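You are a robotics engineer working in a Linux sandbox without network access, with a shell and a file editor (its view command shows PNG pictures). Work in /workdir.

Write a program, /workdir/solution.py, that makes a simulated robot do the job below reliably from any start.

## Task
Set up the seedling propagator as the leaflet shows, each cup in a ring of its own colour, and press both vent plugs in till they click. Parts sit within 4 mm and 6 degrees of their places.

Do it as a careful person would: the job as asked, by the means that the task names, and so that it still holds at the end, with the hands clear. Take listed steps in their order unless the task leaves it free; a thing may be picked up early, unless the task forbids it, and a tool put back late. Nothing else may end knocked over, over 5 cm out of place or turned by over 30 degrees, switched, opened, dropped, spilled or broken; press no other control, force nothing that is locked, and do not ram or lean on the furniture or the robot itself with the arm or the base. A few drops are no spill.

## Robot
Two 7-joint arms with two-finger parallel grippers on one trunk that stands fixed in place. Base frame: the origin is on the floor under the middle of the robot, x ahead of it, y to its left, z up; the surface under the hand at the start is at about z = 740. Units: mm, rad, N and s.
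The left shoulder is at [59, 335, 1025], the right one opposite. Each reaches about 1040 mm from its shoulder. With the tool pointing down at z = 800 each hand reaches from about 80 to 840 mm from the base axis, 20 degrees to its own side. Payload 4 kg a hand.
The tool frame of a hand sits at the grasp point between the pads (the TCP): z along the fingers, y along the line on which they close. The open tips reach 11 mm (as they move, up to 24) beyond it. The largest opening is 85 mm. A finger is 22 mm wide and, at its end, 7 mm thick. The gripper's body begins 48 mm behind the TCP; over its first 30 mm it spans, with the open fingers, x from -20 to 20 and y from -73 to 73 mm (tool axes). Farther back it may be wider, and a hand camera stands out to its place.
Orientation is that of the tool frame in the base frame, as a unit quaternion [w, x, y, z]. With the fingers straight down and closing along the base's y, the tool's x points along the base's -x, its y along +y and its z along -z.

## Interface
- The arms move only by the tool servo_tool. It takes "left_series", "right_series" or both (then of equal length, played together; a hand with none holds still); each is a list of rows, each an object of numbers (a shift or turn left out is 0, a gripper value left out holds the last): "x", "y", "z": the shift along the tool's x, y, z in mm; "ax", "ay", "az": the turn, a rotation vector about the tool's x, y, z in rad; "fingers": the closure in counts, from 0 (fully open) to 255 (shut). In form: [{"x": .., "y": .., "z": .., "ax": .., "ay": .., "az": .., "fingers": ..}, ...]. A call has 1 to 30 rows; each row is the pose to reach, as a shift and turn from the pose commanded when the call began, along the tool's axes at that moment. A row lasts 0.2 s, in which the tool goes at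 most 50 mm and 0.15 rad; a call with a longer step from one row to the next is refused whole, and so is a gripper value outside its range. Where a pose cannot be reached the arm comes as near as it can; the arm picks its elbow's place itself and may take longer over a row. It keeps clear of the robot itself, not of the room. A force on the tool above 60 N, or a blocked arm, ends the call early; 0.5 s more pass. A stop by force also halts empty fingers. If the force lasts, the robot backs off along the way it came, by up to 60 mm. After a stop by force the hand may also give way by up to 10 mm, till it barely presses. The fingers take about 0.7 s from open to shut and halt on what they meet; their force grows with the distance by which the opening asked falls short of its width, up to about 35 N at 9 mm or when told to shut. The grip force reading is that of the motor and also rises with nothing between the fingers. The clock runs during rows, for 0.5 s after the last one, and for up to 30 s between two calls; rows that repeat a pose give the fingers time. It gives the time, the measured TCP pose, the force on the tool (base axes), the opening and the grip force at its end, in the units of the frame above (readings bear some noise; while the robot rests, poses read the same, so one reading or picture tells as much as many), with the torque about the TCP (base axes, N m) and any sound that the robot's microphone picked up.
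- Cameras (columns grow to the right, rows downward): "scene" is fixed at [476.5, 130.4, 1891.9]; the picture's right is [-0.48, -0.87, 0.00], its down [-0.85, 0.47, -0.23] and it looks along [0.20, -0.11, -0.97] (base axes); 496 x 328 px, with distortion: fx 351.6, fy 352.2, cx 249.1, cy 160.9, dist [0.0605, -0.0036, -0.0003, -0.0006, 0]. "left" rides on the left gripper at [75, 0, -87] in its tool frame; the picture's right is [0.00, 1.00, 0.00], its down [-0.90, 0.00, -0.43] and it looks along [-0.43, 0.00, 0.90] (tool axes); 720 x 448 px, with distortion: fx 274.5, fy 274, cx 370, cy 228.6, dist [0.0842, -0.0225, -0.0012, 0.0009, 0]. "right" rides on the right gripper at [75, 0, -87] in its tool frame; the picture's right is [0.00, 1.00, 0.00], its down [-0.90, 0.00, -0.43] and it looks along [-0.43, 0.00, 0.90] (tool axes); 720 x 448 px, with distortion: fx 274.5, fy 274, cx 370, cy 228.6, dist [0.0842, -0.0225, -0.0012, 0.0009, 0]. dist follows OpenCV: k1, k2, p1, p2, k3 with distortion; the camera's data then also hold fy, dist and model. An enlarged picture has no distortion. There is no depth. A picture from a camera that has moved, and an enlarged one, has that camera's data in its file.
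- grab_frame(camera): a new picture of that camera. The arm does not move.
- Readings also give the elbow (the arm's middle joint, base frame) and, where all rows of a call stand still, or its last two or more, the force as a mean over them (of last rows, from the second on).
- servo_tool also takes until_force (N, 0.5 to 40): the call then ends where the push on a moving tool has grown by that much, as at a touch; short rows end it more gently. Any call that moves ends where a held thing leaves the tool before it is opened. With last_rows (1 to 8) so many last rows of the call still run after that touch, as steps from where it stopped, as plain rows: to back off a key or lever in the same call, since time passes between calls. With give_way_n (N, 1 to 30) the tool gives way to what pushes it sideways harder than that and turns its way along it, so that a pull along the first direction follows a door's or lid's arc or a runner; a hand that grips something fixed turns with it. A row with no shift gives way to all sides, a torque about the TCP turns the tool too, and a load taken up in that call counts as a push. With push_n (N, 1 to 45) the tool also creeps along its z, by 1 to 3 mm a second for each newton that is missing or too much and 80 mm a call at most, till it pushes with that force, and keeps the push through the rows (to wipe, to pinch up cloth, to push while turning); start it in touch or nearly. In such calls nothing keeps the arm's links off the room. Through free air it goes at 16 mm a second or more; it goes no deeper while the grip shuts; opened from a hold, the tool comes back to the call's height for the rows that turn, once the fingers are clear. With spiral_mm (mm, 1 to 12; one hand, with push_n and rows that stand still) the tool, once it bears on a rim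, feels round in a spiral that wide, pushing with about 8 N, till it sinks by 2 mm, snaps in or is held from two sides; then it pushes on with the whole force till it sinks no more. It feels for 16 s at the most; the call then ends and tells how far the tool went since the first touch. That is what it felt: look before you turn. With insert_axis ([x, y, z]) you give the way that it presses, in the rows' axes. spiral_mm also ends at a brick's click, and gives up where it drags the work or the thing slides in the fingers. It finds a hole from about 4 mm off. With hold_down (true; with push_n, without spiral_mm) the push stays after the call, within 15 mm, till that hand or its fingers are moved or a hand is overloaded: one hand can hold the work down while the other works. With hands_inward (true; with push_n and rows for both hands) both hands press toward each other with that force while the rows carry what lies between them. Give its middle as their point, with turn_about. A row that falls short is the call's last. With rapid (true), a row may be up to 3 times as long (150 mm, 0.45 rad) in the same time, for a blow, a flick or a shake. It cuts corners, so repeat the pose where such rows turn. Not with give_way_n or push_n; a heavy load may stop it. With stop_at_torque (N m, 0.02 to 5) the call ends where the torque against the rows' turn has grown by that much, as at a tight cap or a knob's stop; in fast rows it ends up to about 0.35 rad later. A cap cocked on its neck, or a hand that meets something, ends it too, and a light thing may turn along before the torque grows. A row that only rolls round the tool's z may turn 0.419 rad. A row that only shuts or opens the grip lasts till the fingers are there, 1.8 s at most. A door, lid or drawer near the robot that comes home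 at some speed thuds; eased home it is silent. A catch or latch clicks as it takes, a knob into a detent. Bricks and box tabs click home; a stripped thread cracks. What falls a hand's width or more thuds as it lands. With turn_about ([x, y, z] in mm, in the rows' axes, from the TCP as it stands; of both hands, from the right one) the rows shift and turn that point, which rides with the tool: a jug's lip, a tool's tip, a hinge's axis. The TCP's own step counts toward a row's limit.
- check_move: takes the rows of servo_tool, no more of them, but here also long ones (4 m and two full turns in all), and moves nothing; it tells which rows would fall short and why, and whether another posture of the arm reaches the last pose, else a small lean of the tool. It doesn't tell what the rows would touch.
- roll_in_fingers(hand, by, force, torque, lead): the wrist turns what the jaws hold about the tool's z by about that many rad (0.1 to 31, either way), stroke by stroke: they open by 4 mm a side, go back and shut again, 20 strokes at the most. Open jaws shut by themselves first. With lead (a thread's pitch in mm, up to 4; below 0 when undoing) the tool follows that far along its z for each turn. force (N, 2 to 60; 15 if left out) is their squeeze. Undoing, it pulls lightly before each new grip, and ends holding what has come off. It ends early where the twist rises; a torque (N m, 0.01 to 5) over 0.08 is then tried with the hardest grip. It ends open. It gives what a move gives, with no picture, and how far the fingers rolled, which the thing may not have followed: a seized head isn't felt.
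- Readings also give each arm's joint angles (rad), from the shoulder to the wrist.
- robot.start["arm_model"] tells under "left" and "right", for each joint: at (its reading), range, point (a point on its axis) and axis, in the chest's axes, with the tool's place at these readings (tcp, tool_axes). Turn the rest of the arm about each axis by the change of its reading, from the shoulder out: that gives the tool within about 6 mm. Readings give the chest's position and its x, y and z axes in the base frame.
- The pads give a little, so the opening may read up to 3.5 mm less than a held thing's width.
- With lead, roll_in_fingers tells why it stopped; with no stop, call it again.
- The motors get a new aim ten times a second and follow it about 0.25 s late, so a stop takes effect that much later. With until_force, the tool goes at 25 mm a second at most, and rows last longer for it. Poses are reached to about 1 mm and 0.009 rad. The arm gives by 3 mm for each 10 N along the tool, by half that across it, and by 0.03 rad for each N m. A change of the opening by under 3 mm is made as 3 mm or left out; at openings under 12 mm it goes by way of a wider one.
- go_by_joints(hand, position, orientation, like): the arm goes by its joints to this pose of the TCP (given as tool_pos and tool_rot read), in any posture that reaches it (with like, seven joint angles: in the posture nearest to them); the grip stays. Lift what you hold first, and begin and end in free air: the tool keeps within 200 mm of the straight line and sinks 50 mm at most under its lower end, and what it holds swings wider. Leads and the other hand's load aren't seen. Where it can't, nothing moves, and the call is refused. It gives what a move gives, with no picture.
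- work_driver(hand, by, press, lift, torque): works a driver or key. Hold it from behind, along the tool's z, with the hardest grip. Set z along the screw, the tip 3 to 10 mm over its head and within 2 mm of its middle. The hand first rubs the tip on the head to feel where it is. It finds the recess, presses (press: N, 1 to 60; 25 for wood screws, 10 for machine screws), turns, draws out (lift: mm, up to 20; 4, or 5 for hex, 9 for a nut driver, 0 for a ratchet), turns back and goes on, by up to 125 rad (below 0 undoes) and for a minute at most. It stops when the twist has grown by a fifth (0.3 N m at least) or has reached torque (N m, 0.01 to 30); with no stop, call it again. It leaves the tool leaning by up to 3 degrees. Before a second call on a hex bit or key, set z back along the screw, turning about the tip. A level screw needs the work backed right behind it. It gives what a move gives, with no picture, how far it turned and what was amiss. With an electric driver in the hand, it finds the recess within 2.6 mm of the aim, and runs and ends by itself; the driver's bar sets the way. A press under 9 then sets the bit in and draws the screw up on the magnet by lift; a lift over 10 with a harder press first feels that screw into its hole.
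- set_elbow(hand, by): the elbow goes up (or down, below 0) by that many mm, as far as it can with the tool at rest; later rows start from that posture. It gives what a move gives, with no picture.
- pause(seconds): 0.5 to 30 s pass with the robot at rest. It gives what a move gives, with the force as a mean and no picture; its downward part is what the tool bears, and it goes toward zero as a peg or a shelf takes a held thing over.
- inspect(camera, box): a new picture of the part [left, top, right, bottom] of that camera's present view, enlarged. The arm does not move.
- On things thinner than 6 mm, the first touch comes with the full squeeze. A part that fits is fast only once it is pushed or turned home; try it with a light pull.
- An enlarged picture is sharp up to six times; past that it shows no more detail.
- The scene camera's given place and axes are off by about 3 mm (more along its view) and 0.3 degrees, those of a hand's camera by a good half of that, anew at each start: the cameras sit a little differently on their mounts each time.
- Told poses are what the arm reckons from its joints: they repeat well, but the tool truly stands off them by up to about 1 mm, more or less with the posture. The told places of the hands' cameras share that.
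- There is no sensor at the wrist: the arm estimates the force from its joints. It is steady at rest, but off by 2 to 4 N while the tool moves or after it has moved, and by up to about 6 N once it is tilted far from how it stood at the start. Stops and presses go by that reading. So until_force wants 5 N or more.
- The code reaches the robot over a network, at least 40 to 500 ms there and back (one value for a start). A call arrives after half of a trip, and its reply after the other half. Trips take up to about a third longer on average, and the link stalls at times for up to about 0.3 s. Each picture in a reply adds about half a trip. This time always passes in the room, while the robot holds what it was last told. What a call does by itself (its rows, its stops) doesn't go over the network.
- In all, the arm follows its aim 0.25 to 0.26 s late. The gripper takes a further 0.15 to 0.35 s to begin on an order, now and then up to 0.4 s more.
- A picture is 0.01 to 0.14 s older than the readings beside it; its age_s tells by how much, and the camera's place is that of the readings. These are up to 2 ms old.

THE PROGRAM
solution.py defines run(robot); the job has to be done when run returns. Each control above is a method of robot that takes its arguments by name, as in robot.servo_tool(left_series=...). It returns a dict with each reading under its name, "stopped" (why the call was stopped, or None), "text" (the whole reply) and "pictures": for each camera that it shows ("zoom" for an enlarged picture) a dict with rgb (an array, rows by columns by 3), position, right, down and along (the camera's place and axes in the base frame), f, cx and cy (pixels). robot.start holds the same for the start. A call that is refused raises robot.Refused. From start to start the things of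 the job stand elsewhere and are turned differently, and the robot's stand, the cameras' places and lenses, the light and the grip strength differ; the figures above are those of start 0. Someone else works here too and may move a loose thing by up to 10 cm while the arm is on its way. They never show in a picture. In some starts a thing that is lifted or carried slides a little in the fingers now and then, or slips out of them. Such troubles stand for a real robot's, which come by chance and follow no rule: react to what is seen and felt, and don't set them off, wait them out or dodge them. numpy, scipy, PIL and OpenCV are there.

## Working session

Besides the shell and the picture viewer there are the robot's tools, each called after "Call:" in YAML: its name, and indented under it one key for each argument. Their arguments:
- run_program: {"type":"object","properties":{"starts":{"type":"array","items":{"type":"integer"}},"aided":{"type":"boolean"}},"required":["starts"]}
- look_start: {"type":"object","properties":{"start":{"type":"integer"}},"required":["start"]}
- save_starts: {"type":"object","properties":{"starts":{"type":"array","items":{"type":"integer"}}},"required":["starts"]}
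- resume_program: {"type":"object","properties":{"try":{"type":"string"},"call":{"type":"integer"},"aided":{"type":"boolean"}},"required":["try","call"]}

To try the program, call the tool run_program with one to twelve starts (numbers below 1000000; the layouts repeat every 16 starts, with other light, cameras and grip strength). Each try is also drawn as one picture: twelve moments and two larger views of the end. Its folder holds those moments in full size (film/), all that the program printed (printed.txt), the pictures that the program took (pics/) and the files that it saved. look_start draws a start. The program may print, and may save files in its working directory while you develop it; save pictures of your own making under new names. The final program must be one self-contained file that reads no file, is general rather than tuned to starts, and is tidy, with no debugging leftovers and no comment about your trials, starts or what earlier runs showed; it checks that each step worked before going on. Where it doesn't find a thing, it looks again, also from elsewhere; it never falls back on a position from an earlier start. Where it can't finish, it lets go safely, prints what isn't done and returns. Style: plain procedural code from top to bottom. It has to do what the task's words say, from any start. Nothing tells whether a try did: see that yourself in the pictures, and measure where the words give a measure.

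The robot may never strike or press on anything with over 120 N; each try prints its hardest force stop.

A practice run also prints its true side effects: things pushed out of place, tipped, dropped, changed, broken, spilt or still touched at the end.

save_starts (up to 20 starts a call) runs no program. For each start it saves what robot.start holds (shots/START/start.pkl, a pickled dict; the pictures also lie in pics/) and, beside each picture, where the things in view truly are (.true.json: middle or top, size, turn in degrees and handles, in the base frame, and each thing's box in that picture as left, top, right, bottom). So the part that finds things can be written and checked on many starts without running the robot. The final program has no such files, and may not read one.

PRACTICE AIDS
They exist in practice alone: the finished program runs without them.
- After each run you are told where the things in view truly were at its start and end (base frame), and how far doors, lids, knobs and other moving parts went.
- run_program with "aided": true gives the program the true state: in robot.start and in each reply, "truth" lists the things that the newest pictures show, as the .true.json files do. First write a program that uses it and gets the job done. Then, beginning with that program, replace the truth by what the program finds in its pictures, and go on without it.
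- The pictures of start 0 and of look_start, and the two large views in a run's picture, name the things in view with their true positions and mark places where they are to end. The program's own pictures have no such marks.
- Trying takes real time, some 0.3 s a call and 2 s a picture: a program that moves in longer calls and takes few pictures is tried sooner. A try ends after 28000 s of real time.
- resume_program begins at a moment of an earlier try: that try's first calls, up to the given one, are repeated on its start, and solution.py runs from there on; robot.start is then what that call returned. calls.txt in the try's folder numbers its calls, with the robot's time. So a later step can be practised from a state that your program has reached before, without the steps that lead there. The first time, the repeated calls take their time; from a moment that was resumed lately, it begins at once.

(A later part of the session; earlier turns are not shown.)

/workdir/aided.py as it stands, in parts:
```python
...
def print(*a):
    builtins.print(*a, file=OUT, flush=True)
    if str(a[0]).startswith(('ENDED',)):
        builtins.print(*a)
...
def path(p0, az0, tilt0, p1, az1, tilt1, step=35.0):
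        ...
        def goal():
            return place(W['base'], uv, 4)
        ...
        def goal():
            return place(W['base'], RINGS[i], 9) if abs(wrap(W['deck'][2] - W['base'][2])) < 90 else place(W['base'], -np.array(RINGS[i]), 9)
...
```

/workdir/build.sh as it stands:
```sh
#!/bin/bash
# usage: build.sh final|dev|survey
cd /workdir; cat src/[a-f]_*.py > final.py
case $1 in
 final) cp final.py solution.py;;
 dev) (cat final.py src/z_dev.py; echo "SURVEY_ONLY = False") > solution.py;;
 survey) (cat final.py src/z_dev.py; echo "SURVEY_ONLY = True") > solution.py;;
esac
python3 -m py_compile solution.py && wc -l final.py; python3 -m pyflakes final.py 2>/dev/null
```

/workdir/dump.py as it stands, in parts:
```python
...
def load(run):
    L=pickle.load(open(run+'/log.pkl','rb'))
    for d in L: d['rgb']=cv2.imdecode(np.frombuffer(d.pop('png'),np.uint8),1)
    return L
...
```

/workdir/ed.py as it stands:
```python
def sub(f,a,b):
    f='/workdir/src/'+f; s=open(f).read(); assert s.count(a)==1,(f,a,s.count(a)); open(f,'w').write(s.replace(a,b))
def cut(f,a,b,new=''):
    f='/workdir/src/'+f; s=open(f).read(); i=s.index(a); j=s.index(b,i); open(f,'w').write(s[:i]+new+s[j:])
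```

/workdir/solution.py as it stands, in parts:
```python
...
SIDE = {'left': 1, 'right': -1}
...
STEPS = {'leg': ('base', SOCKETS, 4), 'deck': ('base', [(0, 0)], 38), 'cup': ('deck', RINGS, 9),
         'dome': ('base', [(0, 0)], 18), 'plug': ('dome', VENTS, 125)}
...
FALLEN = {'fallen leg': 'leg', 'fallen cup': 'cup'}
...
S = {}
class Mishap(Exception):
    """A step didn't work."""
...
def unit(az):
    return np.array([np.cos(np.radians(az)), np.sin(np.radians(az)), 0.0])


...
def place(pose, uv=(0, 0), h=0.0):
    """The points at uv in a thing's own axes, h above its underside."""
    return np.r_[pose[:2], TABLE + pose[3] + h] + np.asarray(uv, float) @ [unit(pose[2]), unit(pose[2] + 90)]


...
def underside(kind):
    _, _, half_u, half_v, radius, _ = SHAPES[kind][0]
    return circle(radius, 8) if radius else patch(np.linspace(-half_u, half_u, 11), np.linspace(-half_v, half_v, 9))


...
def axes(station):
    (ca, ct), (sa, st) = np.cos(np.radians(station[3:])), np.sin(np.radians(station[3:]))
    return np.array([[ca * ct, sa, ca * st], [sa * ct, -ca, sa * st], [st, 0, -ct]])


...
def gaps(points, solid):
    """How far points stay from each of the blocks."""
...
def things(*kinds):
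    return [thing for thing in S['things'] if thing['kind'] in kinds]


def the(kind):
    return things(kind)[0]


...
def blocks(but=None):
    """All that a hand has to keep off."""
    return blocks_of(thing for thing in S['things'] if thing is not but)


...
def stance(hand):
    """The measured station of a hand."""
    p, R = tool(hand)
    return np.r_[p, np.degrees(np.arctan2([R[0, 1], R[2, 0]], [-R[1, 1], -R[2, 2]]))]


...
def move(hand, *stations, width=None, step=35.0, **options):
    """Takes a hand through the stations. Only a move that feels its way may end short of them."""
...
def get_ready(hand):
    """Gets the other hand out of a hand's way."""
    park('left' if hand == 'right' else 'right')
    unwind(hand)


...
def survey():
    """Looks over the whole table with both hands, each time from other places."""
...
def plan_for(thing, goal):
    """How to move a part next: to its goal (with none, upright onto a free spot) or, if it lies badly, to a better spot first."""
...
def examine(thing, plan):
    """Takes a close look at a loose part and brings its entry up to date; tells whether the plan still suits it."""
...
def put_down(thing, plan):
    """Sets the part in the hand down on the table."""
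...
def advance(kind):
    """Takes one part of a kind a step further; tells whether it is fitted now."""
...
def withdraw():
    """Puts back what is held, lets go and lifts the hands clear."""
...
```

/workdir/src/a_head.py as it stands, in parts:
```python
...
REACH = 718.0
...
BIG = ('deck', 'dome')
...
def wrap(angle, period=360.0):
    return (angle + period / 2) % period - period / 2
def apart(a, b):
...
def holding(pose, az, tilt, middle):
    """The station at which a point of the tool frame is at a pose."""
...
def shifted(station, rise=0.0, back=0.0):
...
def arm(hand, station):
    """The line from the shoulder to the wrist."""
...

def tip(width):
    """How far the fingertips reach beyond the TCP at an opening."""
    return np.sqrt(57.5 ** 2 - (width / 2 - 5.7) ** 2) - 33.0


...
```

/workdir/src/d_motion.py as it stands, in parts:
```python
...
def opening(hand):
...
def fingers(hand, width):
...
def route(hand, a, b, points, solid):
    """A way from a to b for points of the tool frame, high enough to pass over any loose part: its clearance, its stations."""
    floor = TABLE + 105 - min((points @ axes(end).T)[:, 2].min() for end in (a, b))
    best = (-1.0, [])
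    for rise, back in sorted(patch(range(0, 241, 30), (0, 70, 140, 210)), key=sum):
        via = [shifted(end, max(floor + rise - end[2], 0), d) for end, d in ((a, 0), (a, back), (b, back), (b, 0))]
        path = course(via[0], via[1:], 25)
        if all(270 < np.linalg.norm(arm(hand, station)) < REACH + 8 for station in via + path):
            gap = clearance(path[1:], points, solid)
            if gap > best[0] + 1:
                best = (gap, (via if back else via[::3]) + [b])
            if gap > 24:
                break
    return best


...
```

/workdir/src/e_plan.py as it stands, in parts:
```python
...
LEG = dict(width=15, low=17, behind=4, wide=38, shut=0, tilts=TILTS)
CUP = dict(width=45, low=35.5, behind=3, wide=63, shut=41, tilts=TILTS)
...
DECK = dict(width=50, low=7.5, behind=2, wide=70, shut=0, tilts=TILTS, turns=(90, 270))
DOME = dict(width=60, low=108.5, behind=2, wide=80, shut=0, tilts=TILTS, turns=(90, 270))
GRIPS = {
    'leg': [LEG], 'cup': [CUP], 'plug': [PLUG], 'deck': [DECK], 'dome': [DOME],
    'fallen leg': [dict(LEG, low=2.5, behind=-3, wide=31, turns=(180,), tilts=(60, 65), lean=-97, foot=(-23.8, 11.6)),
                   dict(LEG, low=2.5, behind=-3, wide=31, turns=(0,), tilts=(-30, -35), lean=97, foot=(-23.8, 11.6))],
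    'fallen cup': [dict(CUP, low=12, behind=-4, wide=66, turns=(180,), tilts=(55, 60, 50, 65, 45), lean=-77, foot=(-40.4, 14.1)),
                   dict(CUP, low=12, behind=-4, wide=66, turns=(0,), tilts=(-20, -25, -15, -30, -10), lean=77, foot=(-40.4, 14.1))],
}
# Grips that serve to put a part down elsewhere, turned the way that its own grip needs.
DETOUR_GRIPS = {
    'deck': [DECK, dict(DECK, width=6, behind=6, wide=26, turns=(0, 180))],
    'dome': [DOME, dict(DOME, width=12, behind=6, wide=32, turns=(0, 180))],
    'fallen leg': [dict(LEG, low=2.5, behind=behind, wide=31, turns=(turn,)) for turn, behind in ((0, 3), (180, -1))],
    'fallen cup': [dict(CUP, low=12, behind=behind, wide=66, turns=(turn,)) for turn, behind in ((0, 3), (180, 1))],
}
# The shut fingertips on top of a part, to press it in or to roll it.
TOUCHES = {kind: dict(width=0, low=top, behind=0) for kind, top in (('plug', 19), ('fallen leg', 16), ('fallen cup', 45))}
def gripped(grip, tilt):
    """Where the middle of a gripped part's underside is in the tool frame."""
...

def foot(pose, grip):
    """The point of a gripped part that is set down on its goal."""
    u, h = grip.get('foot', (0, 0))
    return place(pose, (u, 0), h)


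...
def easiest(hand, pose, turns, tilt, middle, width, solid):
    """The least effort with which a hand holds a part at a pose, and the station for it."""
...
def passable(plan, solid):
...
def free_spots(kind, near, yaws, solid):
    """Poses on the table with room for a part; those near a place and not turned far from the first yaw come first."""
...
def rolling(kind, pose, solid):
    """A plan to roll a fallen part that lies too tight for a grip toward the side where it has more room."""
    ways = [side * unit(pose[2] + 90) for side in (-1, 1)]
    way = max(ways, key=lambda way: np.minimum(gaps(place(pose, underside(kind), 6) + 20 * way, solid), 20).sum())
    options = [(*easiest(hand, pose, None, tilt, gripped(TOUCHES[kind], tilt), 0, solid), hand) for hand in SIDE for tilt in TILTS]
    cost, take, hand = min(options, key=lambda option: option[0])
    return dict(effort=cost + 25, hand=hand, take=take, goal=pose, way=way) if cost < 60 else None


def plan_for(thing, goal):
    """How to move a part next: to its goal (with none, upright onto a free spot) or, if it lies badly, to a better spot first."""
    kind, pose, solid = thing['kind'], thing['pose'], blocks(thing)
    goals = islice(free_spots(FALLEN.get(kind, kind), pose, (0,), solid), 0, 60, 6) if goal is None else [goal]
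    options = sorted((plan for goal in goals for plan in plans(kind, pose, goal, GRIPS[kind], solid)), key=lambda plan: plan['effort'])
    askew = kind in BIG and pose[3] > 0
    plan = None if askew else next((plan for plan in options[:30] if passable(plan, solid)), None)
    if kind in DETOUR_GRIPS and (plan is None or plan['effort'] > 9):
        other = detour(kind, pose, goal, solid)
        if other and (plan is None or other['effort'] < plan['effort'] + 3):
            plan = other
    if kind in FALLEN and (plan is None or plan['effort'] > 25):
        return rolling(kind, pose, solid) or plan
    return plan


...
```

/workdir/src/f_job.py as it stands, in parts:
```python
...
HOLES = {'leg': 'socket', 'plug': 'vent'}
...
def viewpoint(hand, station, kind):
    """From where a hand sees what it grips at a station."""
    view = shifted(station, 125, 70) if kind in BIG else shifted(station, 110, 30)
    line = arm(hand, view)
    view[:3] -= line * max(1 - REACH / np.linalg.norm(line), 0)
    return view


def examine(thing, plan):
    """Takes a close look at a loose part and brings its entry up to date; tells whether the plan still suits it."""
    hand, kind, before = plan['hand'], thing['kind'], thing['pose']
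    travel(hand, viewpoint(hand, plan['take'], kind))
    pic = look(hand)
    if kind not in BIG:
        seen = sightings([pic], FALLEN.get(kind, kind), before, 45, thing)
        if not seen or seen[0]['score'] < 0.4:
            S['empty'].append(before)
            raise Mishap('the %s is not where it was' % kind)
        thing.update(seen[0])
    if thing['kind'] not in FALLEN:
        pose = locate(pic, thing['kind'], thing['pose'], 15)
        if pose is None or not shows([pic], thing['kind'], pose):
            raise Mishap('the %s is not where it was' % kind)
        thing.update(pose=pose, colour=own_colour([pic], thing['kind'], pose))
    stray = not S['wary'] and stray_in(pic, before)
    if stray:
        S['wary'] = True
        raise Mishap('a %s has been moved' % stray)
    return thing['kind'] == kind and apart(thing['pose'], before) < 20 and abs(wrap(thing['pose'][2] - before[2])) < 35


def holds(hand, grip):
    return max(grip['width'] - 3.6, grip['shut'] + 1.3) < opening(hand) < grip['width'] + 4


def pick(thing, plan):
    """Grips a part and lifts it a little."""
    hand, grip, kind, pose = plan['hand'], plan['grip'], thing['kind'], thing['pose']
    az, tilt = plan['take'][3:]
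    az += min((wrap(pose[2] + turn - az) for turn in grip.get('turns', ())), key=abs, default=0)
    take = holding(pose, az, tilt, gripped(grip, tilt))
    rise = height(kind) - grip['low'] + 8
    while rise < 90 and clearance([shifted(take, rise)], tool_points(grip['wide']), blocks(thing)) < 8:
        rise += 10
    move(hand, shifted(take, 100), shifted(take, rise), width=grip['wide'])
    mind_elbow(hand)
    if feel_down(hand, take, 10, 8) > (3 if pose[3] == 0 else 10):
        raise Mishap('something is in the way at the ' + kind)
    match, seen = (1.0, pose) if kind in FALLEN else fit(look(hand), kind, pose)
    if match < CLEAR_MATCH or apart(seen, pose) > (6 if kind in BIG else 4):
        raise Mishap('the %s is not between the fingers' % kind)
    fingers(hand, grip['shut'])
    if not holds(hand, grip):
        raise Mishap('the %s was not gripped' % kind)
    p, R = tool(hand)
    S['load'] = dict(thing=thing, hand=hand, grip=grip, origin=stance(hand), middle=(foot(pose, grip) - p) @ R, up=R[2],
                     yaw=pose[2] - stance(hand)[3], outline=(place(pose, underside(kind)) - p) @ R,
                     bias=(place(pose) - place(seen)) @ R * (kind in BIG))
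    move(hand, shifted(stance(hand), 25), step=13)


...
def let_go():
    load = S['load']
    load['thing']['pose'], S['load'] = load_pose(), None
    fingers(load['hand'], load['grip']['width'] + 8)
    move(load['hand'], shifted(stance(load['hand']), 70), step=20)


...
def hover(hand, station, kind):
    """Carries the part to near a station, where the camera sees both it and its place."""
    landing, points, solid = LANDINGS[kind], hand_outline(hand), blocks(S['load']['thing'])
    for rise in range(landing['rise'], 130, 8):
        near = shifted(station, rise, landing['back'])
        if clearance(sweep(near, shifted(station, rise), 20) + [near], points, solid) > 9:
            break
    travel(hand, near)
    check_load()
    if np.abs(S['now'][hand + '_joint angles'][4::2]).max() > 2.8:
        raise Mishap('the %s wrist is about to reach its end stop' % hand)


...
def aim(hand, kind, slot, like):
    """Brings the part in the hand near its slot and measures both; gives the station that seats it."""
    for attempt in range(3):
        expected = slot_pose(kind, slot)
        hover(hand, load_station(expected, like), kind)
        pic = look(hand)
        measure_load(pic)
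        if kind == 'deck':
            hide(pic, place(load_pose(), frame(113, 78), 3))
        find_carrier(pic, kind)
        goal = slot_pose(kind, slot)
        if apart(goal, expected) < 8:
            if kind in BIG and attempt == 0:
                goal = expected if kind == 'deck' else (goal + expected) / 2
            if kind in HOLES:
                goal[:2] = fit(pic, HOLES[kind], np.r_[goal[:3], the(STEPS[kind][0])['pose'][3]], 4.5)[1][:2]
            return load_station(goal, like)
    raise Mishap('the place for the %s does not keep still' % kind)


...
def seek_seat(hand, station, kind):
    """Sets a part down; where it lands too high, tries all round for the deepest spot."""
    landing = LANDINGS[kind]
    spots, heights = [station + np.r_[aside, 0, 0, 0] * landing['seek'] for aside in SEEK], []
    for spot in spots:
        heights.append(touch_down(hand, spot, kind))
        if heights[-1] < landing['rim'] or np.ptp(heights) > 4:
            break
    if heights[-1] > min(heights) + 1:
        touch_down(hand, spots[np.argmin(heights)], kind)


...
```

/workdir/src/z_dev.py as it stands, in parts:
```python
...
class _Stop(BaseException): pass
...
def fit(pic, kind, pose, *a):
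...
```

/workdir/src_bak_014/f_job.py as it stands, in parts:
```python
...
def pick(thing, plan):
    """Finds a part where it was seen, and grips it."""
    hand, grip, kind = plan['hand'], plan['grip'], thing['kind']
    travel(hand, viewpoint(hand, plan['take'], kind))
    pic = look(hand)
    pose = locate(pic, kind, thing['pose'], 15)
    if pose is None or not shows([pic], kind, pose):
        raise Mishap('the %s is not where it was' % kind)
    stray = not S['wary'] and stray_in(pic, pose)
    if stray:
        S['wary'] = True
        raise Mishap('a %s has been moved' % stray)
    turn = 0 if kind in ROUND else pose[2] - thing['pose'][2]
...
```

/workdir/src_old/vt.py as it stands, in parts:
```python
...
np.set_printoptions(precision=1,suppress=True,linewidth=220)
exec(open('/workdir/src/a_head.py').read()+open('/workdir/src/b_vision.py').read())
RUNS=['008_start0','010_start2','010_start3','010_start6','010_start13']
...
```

```bash
cd /workdir; cp -r src src_bak_052; python3 - <<'E'
import sys; sys.path.insert(0,'/workdir/src'); sys.path.insert(0,'/workdir')
from ed import *
# reach
sub('a_head.py','''def tip(width):''','''def reachable(hand, station):
    """The station itself or, if it is too far from the shoulder or too near, the nearest one that isn't."""
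    line = arm(hand, station)
    length = np.linalg.norm(line)
    return station + np.r_[line * (np.clip(length, 280, REACH) / length - 1), 0, 0]


def tip(width):''')
sub('d_motion.py','''    best = (-1.0, [])
    for rise, back in''','''    a = reachable(hand, shifted(a, max(floor - a[2], 0)))
    best = (-1.0, [])
    for rise, back in''')
sub('f_job.py','''    view = shifted(station, 125, 70) if kind in BIG else shifted(station, 110, 30)
    line = arm(hand, view)
    view[:3] -= line * max(1 - REACH / np.linalg.norm(line), 0)
    return view
''','''    return reachable(hand, shifted(station, 125, 70) if kind in BIG else shifted(station, 110, 30))


def grip_station(pose, plan):
    """The station at which a plan's grip takes a part at its exact pose."""
    grip, (az, tilt) = plan['grip'], plan['take'][3:]
    az += min((wrap(aligned(pose, grip)[2] + turn - az) for turn in grip.get('turns', ())), key=abs, default=0)
    return holding(pose, az, tilt, gripped(grip, tilt))
''')
sub('f_job.py','''    return thing['kind'] == kind and apart(thing['pose'], before) < 20 and abs(wrap(thing['pose'][2] - before[2])) < 35
''','''    if 'grip' in plan and np.linalg.norm(arm(hand, shifted(grip_station(thing['pose'], plan), 100))) > REACH + 8:
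        return False
    return thing['kind'] == kind and apart(thing['pose'], before) < 20 and abs(wrap(thing['pose'][2] - before[2])) < 35
''')
sub('f_job.py','''    hand, grip, kind, pose = plan['hand'], plan['grip'], thing['kind'], thing['pose']
    az, tilt = plan['take'][3:]
    az += min((wrap(pose[2] + turn - az) for turn in grip.get('turns', ())), key=abs, default=0)
    take = holding(pose, az, tilt, gripped(grip, tilt))
''','''    hand, grip, kind = plan['hand'], plan['grip'], thing['kind']
    take, pose = grip_station(thing['pose'], plan), aligned(thing['pose'], grip)
''')
sub('f_job.py','''< opening(hand) < grip['width'] + 4
''','''< opening(hand) < grip['width'] + grip.get('slack', 4)
''')
sub('f_job.py','''    fingers(load['hand'], load['grip']['width'] + 8)
''','''    fingers(load['hand'], max(load['grip']['width'], opening(load['hand'])) + 8)
''')
# skew grips
sub('e_plan.py','''# Grips that serve to put a part down elsewhere, turned the way that its own grip needs.
DETOUR_GRIPS = {
    'deck': [DECK, dict(DECK, width=6, behind=6, wide=26, turns=(0, 180))],
    'dome': [DOME, dict(DOME, width=12, behind=6, wide=32, turns=(0, 180))],
    'fallen leg': [dict(LEG, low=2.5, behind=behind, wide=31, turns=(turn,)) for turn, behind in ((0, 3), (180, -1))],
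    'fallen cup': [dict(CUP, low=12, behind=behind, wide=66, turns=(turn,)) for turn, behind in ((0, 3), (180, 1))],
}
''','''# Grips that serve to put a part down elsewhere, turned the way that its own grip needs. Where the arm doesn't reach round
# a fallen part the fingers come at a skew, and turn it as they shut. The slack is how much wider it may be in such a grip.
DETOUR_GRIPS = {
    'deck': [DECK, dict(DECK, width=6, behind=6, wide=26, turns=(0, 180))],
    'dome': [DOME, dict(DOME, width=12, behind=6, wide=32, turns=(0, 180))],
    'fallen leg': [dict(LEG, low=2.5, behind=behind, wide=31 + 0.55 * abs(skew), turns=(turn,), skew=skew, slack=8)
                   for turn, behind in ((0, 3), (180, -1)) for skew in (0, -20, 20, -40, 40)],
    'fallen cup': [dict(CUP, low=12, behind=behind, wide=66 + 0.45 * abs(skew), turns=(turn,), skew=skew, slack=4 + abs(skew) / 2)
                   for turn, behind in ((0, 3), (180, 1)) for skew in (0, -20, 20, -40, 40)],
}
''')
sub('e_plan.py','''def foot(pose, grip):''','''def aligned(pose, grip):
    """The pose of a part once the fingers have shut on it."""
    return pose + (0, 0, grip.get('skew', 0), 0)


def foot(pose, grip):''')
E
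grep -n "def plans" -A16 src/e_plan.py; grep -n "def detour" -A10 src/e_plan.py
```

```text
79:def plans(kind, pose, goal, grips, solid):
80-    """The ways in which one hand takes a part from a pose to a goal, the easiest first. Those tried in vain count as harder."""
81-    found = []
82-    for hand, grip in product(SIDE, grips):
83-        for rank, tilt in enumerate(grip['tilts']):
84-            first, take = easiest(hand, pose, grip.get('turns'), tilt, gripped(grip, tilt), grip['wide'], solid)
85-            if first < 60:
86-                second, put = easiest(hand, goal, None if 'lean' in grip else grip.get('turns'), tilt + grip.get('lean', 0),
87-                                      (foot(pose, grip) - take[:3]) @ axes(take), grip['width'] + 8, solid)
88-                tries = sum(np.abs(take - other).max() < 12 for other in S['tried'])
89-                found.append(dict(effort=first + second + 0.55 * rank + 2 * tries, hand=hand, grip=grip, take=take, put=put,
90-                                  goal=goal, outline=(place(pose, underside(kind)) - take[:3]) @ axes(take)))
91-    return sorted((plan for plan in found if plan['effort'] < 100), key=lambda plan: plan['effort'])
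92-
93-
94-def passable(plan, solid):
95-    points = np.vstack([tool_points(plan['grip']['width'])[::3], plan['outline']])
107:def detour(kind, pose, goal, solid):
108-    """A plan to put a part down on a free spot from which a hand takes it to its goal, or stands it up, with ease."""
109-    yaws = (180 if kind in FALLEN else goal[2]) + np.array([0, 1, -1, 2, -2, 3, -3, 4, -4]) * (25 if kind in FALLEN else 15)
110-    pairs = ((first, second) for spot in islice(free_spots(kind, pose, yaws, solid), 1500)
111-             for first in plans(kind, pose, spot, DETOUR_GRIPS[kind], solid)[:1]
112-             for second in plans(kind, spot, spot if kind in FALLEN else goal, GRIPS[kind], solid)[:1] if second['effort'] < 7)
113-    pairs = sorted(islice(pairs, 100), key=lambda pair: pair[0]['effort'] + pair[1]['effort'])
114-    return next((first for first, second in pairs[:30] if passable(first, solid) and passable(second, solid)), None)
115-
116-
117-def rolling(kind, pose, solid):
```

```bash
cd /workdir; python3 - <<'E'
import sys; sys.path.insert(0,'/workdir/src'); sys.path.insert(0,'/workdir')
from ed import *
cut('e_plan.py','def plans(kind','def passable(','''def takes(pose, grips, solid):
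    """The ways in which a hand grips a part at a pose, the easiest first. Those tried in vain count as harder."""
    found = []
    for hand, grip in product(SIDE, grips):
        for rank, tilt in enumerate(grip['tilts']):
            cost, take = easiest(hand, aligned(pose, grip), grip.get('turns'), tilt, gripped(grip, tilt), grip['wide'], solid)
            if cost < 60:
                tries = sum(np.abs(take - other).max() < 12 for other in S['tried'])
                found.append(dict(effort=cost + 0.55 * rank + abs(grip.get('skew', 0)) / 4 + 2 * tries, hand=hand, grip=grip, take=take))
    return sorted(found, key=lambda plan: plan['effort'])[:36]


def plans(kind, pose, goal, ways, solid):
    """Carries the ways to grip a part on to a goal; the easiest first."""
    found = []
    for way in ways:
        grip, take = way['grip'], way['take']
        cost, put = easiest(way['hand'], goal, None if 'lean' in grip else grip.get('turns'), take[4] + grip.get('lean', 0),
                            (foot(pose, grip) - take[:3]) @ axes(take), grip['width'] + 8, solid)
        outline = (place(aligned(pose, grip), underside(kind)) - take[:3]) @ axes(take)
        found.append(dict(way, effort=way['effort'] + cost, put=put, goal=goal, outline=outline))
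    return sorted((plan for plan in found if plan['effort'] < 100), key=lambda plan: plan['effort'])


''')
sub('e_plan.py','''    pairs = ((first, second) for spot in islice(free_spots(kind, pose, yaws, solid), 1500)
             for first in plans(kind, pose, spot, DETOUR_GRIPS[kind], solid)[:1]
             for second in plans(kind, spot, spot if kind in FALLEN else goal, GRIPS[kind], solid)[:1] if second['effort'] < 7)
''','''    ways = takes(pose, DETOUR_GRIPS[kind], solid)
    pairs = ((first, second) for spot in islice(free_spots(kind, pose, yaws, solid), 1500)
             for first in plans(kind, pose, spot, ways, solid)[:1]
             for second in plans(kind, spot, spot if kind in FALLEN else goal, takes(spot, GRIPS[kind], solid), solid)[:1]
             if second['effort'] < 7)
''')
sub('e_plan.py','''    options = sorted((plan for goal in goals for plan in plans(kind, pose, goal, GRIPS[kind], solid)), key=lambda plan: plan['effort'])
''','''    ways = takes(pose, GRIPS[kind], solid)
    options = sorted((plan for goal in goals for plan in plans(kind, pose, goal, ways, solid)), key=lambda plan: plan['effort'])
''')
sub('e_plan.py','''    """A plan to roll a fallen part that lies too tight for a grip toward the side where it has more room."""
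    ways = [side * unit(pose[2] + 90) for side in (-1, 1)]
    way = max(ways, key=lambda way: np.minimum(gaps(place(pose, underside(kind), 6) + 20 * way, solid), 20).sum())
''','''    """A plan to roll a fallen part that can't be gripped toward the side where it has more room, or else toward the robot."""
    sides = [side * unit(pose[2] + 90) for side in (-1, 1)]
    way = max(sides, key=lambda way: np.minimum(gaps(place(pose, underside(kind), 6) + 20 * way, solid), 20).sum() - way[0])
''')
# leg landing
sub('f_job.py','''    for rise in range(landing['rise'], 130, 8):
        near = shifted(station, rise, landing['back'])
''','''    # The more the hand leans, the farther ahead the part hides its hole.
    back = landing['back'] + 1.5 * max(station[4] - 45, 0) * (kind in HOLES)
    for rise in range(landing['rise'], 130, 8):
        near = shifted(station, rise, back)
''')
sub('f_job.py','''                goal[:2] = fit(pic, HOLES[kind], np.r_[goal[:3], the(STEPS[kind][0])['pose'][3]], 4.5)[1][:2]
''','''                match, hole = fit(pic, HOLES[kind], np.r_[goal[:3], the(STEPS[kind][0])['pose'][3]], 4.5)
                goal[:2] = hole[:2] if match > 0.42 else goal[:2]
''')
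sub('f_job.py','''    if heights[-1] > min(heights) + 1:
''','''    if kind == 'leg' and min(heights) > landing['rim'] and np.ptp(heights) < 2:
        raise Mishap('the leg stays on the rim, from which it would topple')
    if heights[-1] > min(heights) + 1:
''')
E
./build.sh final; cp solution_final_049.py solution.py; grep -n "plans(" src/x_*.py src/z_dev.py | cut -c1-80; OMP_NUM_THREADS=1 timeout 560 python3 src/t62.py final legin 0 64
```

```text
1379 final.py
src/x_drop.py:11:            plan = plans(kind, thing['pose'], goal, GRIPS[kind]
legin Counter({'detour': 50, 'roll': 12, 'stand': 2}) cpu max 14
2 roll [714. -64. 216.   4.] [-61. -69.] 29.2 1
10 roll [717. -17. 185.   4.] [-53. -72.] 30.0 5
11 roll [719.  -0. 341.   4.] [-56.  95.] 26.6 1
13 roll [813. 147. 294.   4.] [-9. 92.] 25.0 5
15 roll [805.  33. 124.   4.] [33. 78.] 25.1 1
19 roll [749. 102. 259.   4.] [-28.  97.] 25.3 1
23 roll [765. -13. 235.   4.] [-58.  82.] 26.6 6
26 roll [802. 150. 293.   4.] [32. 95.] 28.2 1
37 roll [803.  50. 115.   4.] [30. 95.] 25.1 5
44 roll [ 722. -221.  122.    4.] [-51. -79.] 25.7 8
50 roll [846.  -6.  85.   4.] [ 71. -11.] 25.3 1
52 roll [ 810. -196.    6.    4.] [ -15. -103.] 26.0 1
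```

```bash
cd /workdir; cmp solution.py solution_final_049.py && echo "solution.py = verified file"; diff <(cat src_bak_052/[a-f]_*.py) final.py | head -220
```

```text
solution.py = verified file
137a138,144
> def reachable(hand, station):
>     """The station itself or, if it is too far from the shoulder or too near, the nearest one that isn't."""
>     line = arm(hand, station)
>     length = np.linalg.norm(line)
>     return station + np.r_[line * (np.clip(length, 280, REACH) / length - 1), 0, 0]
> 
> 
677a685
>     a = reachable(hand, shifted(a, max(floor - a[2], 0)))
804c812,813
< # Grips that serve to put a part down elsewhere, turned the way that its own grip needs.
---
> # Grips that serve to put a part down elsewhere, turned the way that its own grip needs. Where the arm doesn't reach round
> # a fallen part the fingers come at a skew, and turn it as they shut. The slack is how much wider it may be in such a grip.
808,809c817,820
<     'fallen leg': [dict(LEG, low=2.5, behind=behind, wide=31, turns=(turn,)) for turn, behind in ((0, 3), (180, -1))],
<     'fallen cup': [dict(CUP, low=12, behind=behind, wide=66, turns=(turn,)) for turn, behind in ((0, 3), (180, 1))],
---
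>     'fallen leg': [dict(LEG, low=2.5, behind=behind, wide=31 + 0.55 * abs(skew), turns=(turn,), skew=skew, slack=8)
>                    for turn, behind in ((0, 3), (180, -1)) for skew in (0, -20, 20, -40, 40)],
>     'fallen cup': [dict(CUP, low=12, behind=behind, wide=66 + 0.45 * abs(skew), turns=(turn,), skew=skew, slack=4 + abs(skew) / 2)
>                    for turn, behind in ((0, 3), (180, 1)) for skew in (0, -20, 20, -40, 40)],
820a832,836
> def aligned(pose, grip):
>     """The pose of a part once the fingers have shut on it."""
>     return pose + (0, 0, grip.get('skew', 0), 0)
> 
> 
854,855c870,871
< def plans(kind, pose, goal, grips, solid):
<     """The ways in which one hand takes a part from a pose to a goal, the easiest first. Those tried in vain count as harder."""
---
> def takes(pose, grips, solid):
>     """The ways in which a hand grips a part at a pose, the easiest first. Those tried in vain count as harder."""
859,862c875,876
<             first, take = easiest(hand, pose, grip.get('turns'), tilt, gripped(grip, tilt), grip['wide'], solid)
<             if first < 60:
<                 second, put = easiest(hand, goal, None if 'lean' in grip else grip.get('turns'), tilt + grip.get('lean', 0),
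<                                       (foot(pose, grip) - take[:3]) @ axes(take), grip['width'] + 8, solid)
---
>             cost, take = easiest(hand, aligned(pose, grip), grip.get('turns'), tilt, gripped(grip, tilt), grip['wide'], solid)
>             if cost < 60:
864,865c878,890
<                 found.append(dict(effort=first + second + 0.55 * rank + 2 * tries, hand=hand, grip=grip, take=take, put=put,
<                                   goal=goal, outline=(place(pose, underside(kind)) - take[:3]) @ axes(take)))
---
>                 found.append(dict(effort=cost + 0.55 * rank + abs(grip.get('skew', 0)) / 4 + 2 * tries, hand=hand, grip=grip, take=take))
>     return sorted(found, key=lambda plan: plan['effort'])[:36]
> 
> 
> def plans(kind, pose, goal, ways, solid):
>     """Carries the ways to grip a part on to a goal; the easiest first."""
>     found = []
>     for way in ways:
>         grip, take = way['grip'], way['take']
>         cost, put = easiest(way['hand'], goal, None if 'lean' in grip else grip.get('turns'), take[4] + grip.get('lean', 0),
>                             (foot(pose, grip) - take[:3]) @ axes(take), grip['width'] + 8, solid)
>         outline = (place(aligned(pose, grip), underside(kind)) - take[:3]) @ axes(take)
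>         found.append(dict(way, effort=way['effort'] + cost, put=put, goal=goal, outline=outline))
884a910
>     ways = takes(pose, DETOUR_GRIPS[kind], solid)
886,887c912,914
<              for first in plans(kind, pose, spot, DETOUR_GRIPS[kind], solid)[:1]
<              for second in plans(kind, spot, spot if kind in FALLEN else goal, GRIPS[kind], solid)[:1] if second['effort'] < 7)
---
>              for first in plans(kind, pose, spot, ways, solid)[:1]
>              for second in plans(kind, spot, spot if kind in FALLEN else goal, takes(spot, GRIPS[kind], solid), solid)[:1]
>              if second['effort'] < 7)
893,895c920,922
<     """A plan to roll a fallen part that lies too tight for a grip toward the side where it has more room."""
<     ways = [side * unit(pose[2] + 90) for side in (-1, 1)]
<     way = max(ways, key=lambda way: np.minimum(gaps(place(pose, underside(kind), 6) + 20 * way, solid), 20).sum())
---
>     """A plan to roll a fallen part that can't be gripped toward the side where it has more room, or else toward the robot."""
>     sides = [side * unit(pose[2] + 90) for side in (-1, 1)]
>     way = max(sides, key=lambda way: np.minimum(gaps(place(pose, underside(kind), 6) + 20 * way, solid), 20).sum() - way[0])
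905c932,933
<     options = sorted((plan for goal in goals for plan in plans(kind, pose, goal, GRIPS[kind], solid)), key=lambda plan: plan['effort'])
---
>     ways = takes(pose, GRIPS[kind], solid)
>     options = sorted((plan for goal in goals for plan in plans(kind, pose, goal, ways, solid)), key=lambda plan: plan['effort'])
974,977c1002,1009
<     view = shifted(station, 125, 70) if kind in BIG else shifted(station, 110, 30)
<     line = arm(hand, view)
<     view[:3] -= line * max(1 - REACH / np.linalg.norm(line), 0)
<     return view
---
>     return reachable(hand, shifted(station, 125, 70) if kind in BIG else shifted(station, 110, 30))
> 
> 
> def grip_station(pose, plan):
>     """The station at which a plan's grip takes a part at its exact pose."""
>     grip, (az, tilt) = plan['grip'], plan['take'][3:]
>     az += min((wrap(aligned(pose, grip)[2] + turn - az) for turn in grip.get('turns', ())), key=abs, default=0)
>     return holding(pose, az, tilt, gripped(grip, tilt))
999a1032,1033
>     if 'grip' in plan and np.linalg.norm(arm(hand, shifted(grip_station(thing['pose'], plan), 100))) > REACH + 8:
>         return False
1004c1038
<     return max(grip['width'] - 3.6, grip['shut'] + 1.3) < opening(hand) < grip['width'] + 4
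---
>     return max(grip['width'] - 3.6, grip['shut'] + 1.3) < opening(hand) < grip['width'] + grip.get('slack', 4)
1009,1012c1043,1044
<     hand, grip, kind, pose = plan['hand'], plan['grip'], thing['kind'], thing['pose']
<     az, tilt = plan['take'][3:]
<     az += min((wrap(pose[2] + turn - az) for turn in grip.get('turns', ())), key=abs, default=0)
<     take = holding(pose, az, tilt, gripped(grip, tilt))
---
>     hand, grip, kind = plan['hand'], plan['grip'], thing['kind']
>     take, pose = grip_station(thing['pose'], plan), aligned(thing['pose'], grip)
1072c1104
<     fingers(load['hand'], load['grip']['width'] + 8)
---
>     fingers(load['hand'], max(load['grip']['width'], opening(load['hand'])) + 8)
1101a1134,1135
>     # The more the hand leans, the farther ahead the part hides its hole.
>     back = landing['back'] + 1.5 * max(station[4] - 45, 0) * (kind in HOLES)
1103c1137
<         near = shifted(station, rise, landing['back'])
---
>         near = shifted(station, rise, back)
1164c1198,1199
<                 goal[:2] = fit(pic, HOLES[kind], np.r_[goal[:3], the(STEPS[kind][0])['pose'][3]], 4.5)[1][:2]
---
>                 match, hole = fit(pic, HOLES[kind], np.r_[goal[:3], the(STEPS[kind][0])['pose'][3]], 4.5)
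>                 goal[:2] = hole[:2] if match > 0.42 else goal[:2]
1187a1223,1224
>     if kind == 'leg' and min(heights) > landing['rim'] and np.ptp(heights) < 2:
>         raise Mishap('the leg stays on the rim, from which it would topple')
```

```bash
cd /workdir; OMP_NUM_THREADS=1 timeout 280 python3 src/t62.py final cupin 0 40; OMP_NUM_THREADS=1 timeout 280 python3 src/t62.py final cupout 0 40
```

```text
cupin Counter({'detour': 24, 'stand': 12, 'roll': 4}) cpu max 31
7 roll [ 830. -168.   52.   42.] [  8. -73.] 25.0 15
15 roll [797.  19. 124.  42.] [24. 64.] 25.1 13
20 roll [ 859. -148.    2.   42.] [ 34. -55.] 25.0 13
27 roll [ 820. -160.  109.   42.] [ 45. -65.] 25.0 8
cupout Counter({'stand': 20, 'detour': 16, 'roll': 4}) cpu max 23
0 roll [944. 176.   1.   0.] [174. 221.] 26.7 11
12 roll [931. 108.   1.   0.] [159. 251.] 71.0 16
14 roll [877.  56. 168.   0.] [105. 151.] 27.6 12
24 roll [ 925. -382.  267.    0.] [ 150. -289.] 25.0 13
```

```bash
cd /workdir; cat > src/x_cross.py <<'E'

def _lay(kind, goal, side):
    for thing in things(kind):
        plan = plan_for(thing, goal)
        if plan and plan['effort'] < 15: break
    get_ready(plan['hand']); examine(thing, plan); pick(thing, plan); put_down(thing, plan)
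    hand, (az, tilt) = plan['hand'], plan['put'][3:]
    r, low = (24, 27) if kind == 'leg' else (42, 41)
    way = np.r_[unit(side), 0, 0]
    top = holding(goal, az, tilt, gripped(dict(width=0, low=low, behind=0), tilt))
    move(hand, shifted(top - r * way, 90), shifted(top - r * way, 60), width=0); move(hand, top - r * way, step=15)
    move(hand, top + (16 if kind == 'leg' else 30) * way, step=12); move(hand, shifted(stance(hand), 90))
def _fallen():
    seen = {(t['name'], tuple(t['centre'])): t for d in _LOG[-6:] for t in d['truth']}
    return [(t['name'][-3:], [int(v) for v in t['centre']], t['tilt']) for t in seen.values() if t['tilt'] > 3 and t['name'] != 'leaflet']
def assemble():
    survey(); S['wary'] = True; S['rings'] = 'white red yellow white yellow red'.split()
    rng = np.random.default_rng(int(S['robot'].start['pictures']['left']['rgb'].sum())); base = the('base')['pose']
    sgn = rng.choice([-1, 1])
    try:
        _lay('leg', np.array([max(base[0] + rng.uniform(-10, 45), 812), base[1] - sgn * 20, 0, 4]), sgn * 90 + rng.uniform(-12, 12))
        solid = blocks()
        spots = [np.array([x, y, 0, 0.0]) for x in (830, 850, 870) for y in range(-560, 400, 20)]
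        spots = [(s, sd) for s in spots for sd in (90, -90) if min(gaps(place(s + np.r_[k * unit(sd), 0], underside('cup')), solid).min() for k in (-30, 0, 50, 100)) > 22]
        if spots:
            s, sd = spots[rng.integers(len(spots))]; _lay('cup', s, sd)
    except (Mishap, TypeError) as why: print('lay failed', why); withdraw()
    survey(); print('LAID', _fallen(), [t['pose'] for t in things(*FALLEN)])
    lost = False
    for _ in range(12):
        try:
            if lost: withdraw(); survey(); lost = False
            if not things(*FALLEN): break
            thing = things(*FALLEN)[0]
            globals()['candidates'] = lambda kind: [(thing, None)]
            advance(FALLEN[thing['kind']])
        except Mishap as why: print('again', why); lost = True
    print('END', _fallen()); raise _Stop('done')
_pick = pick
def pick(thing, plan):
    try: _pick(thing, plan)
    finally:
        if thing['kind'] in FALLEN: print('pick', thing['kind'], thing['pose'], 'skew', plan['grip'].get('skew'), 'w', opening(plan['hand']))
E
./build.sh dev; cat src/x_cross.py >> solution.py; python3 -m py_compile solution.py
```

```text
1379 final.py
```

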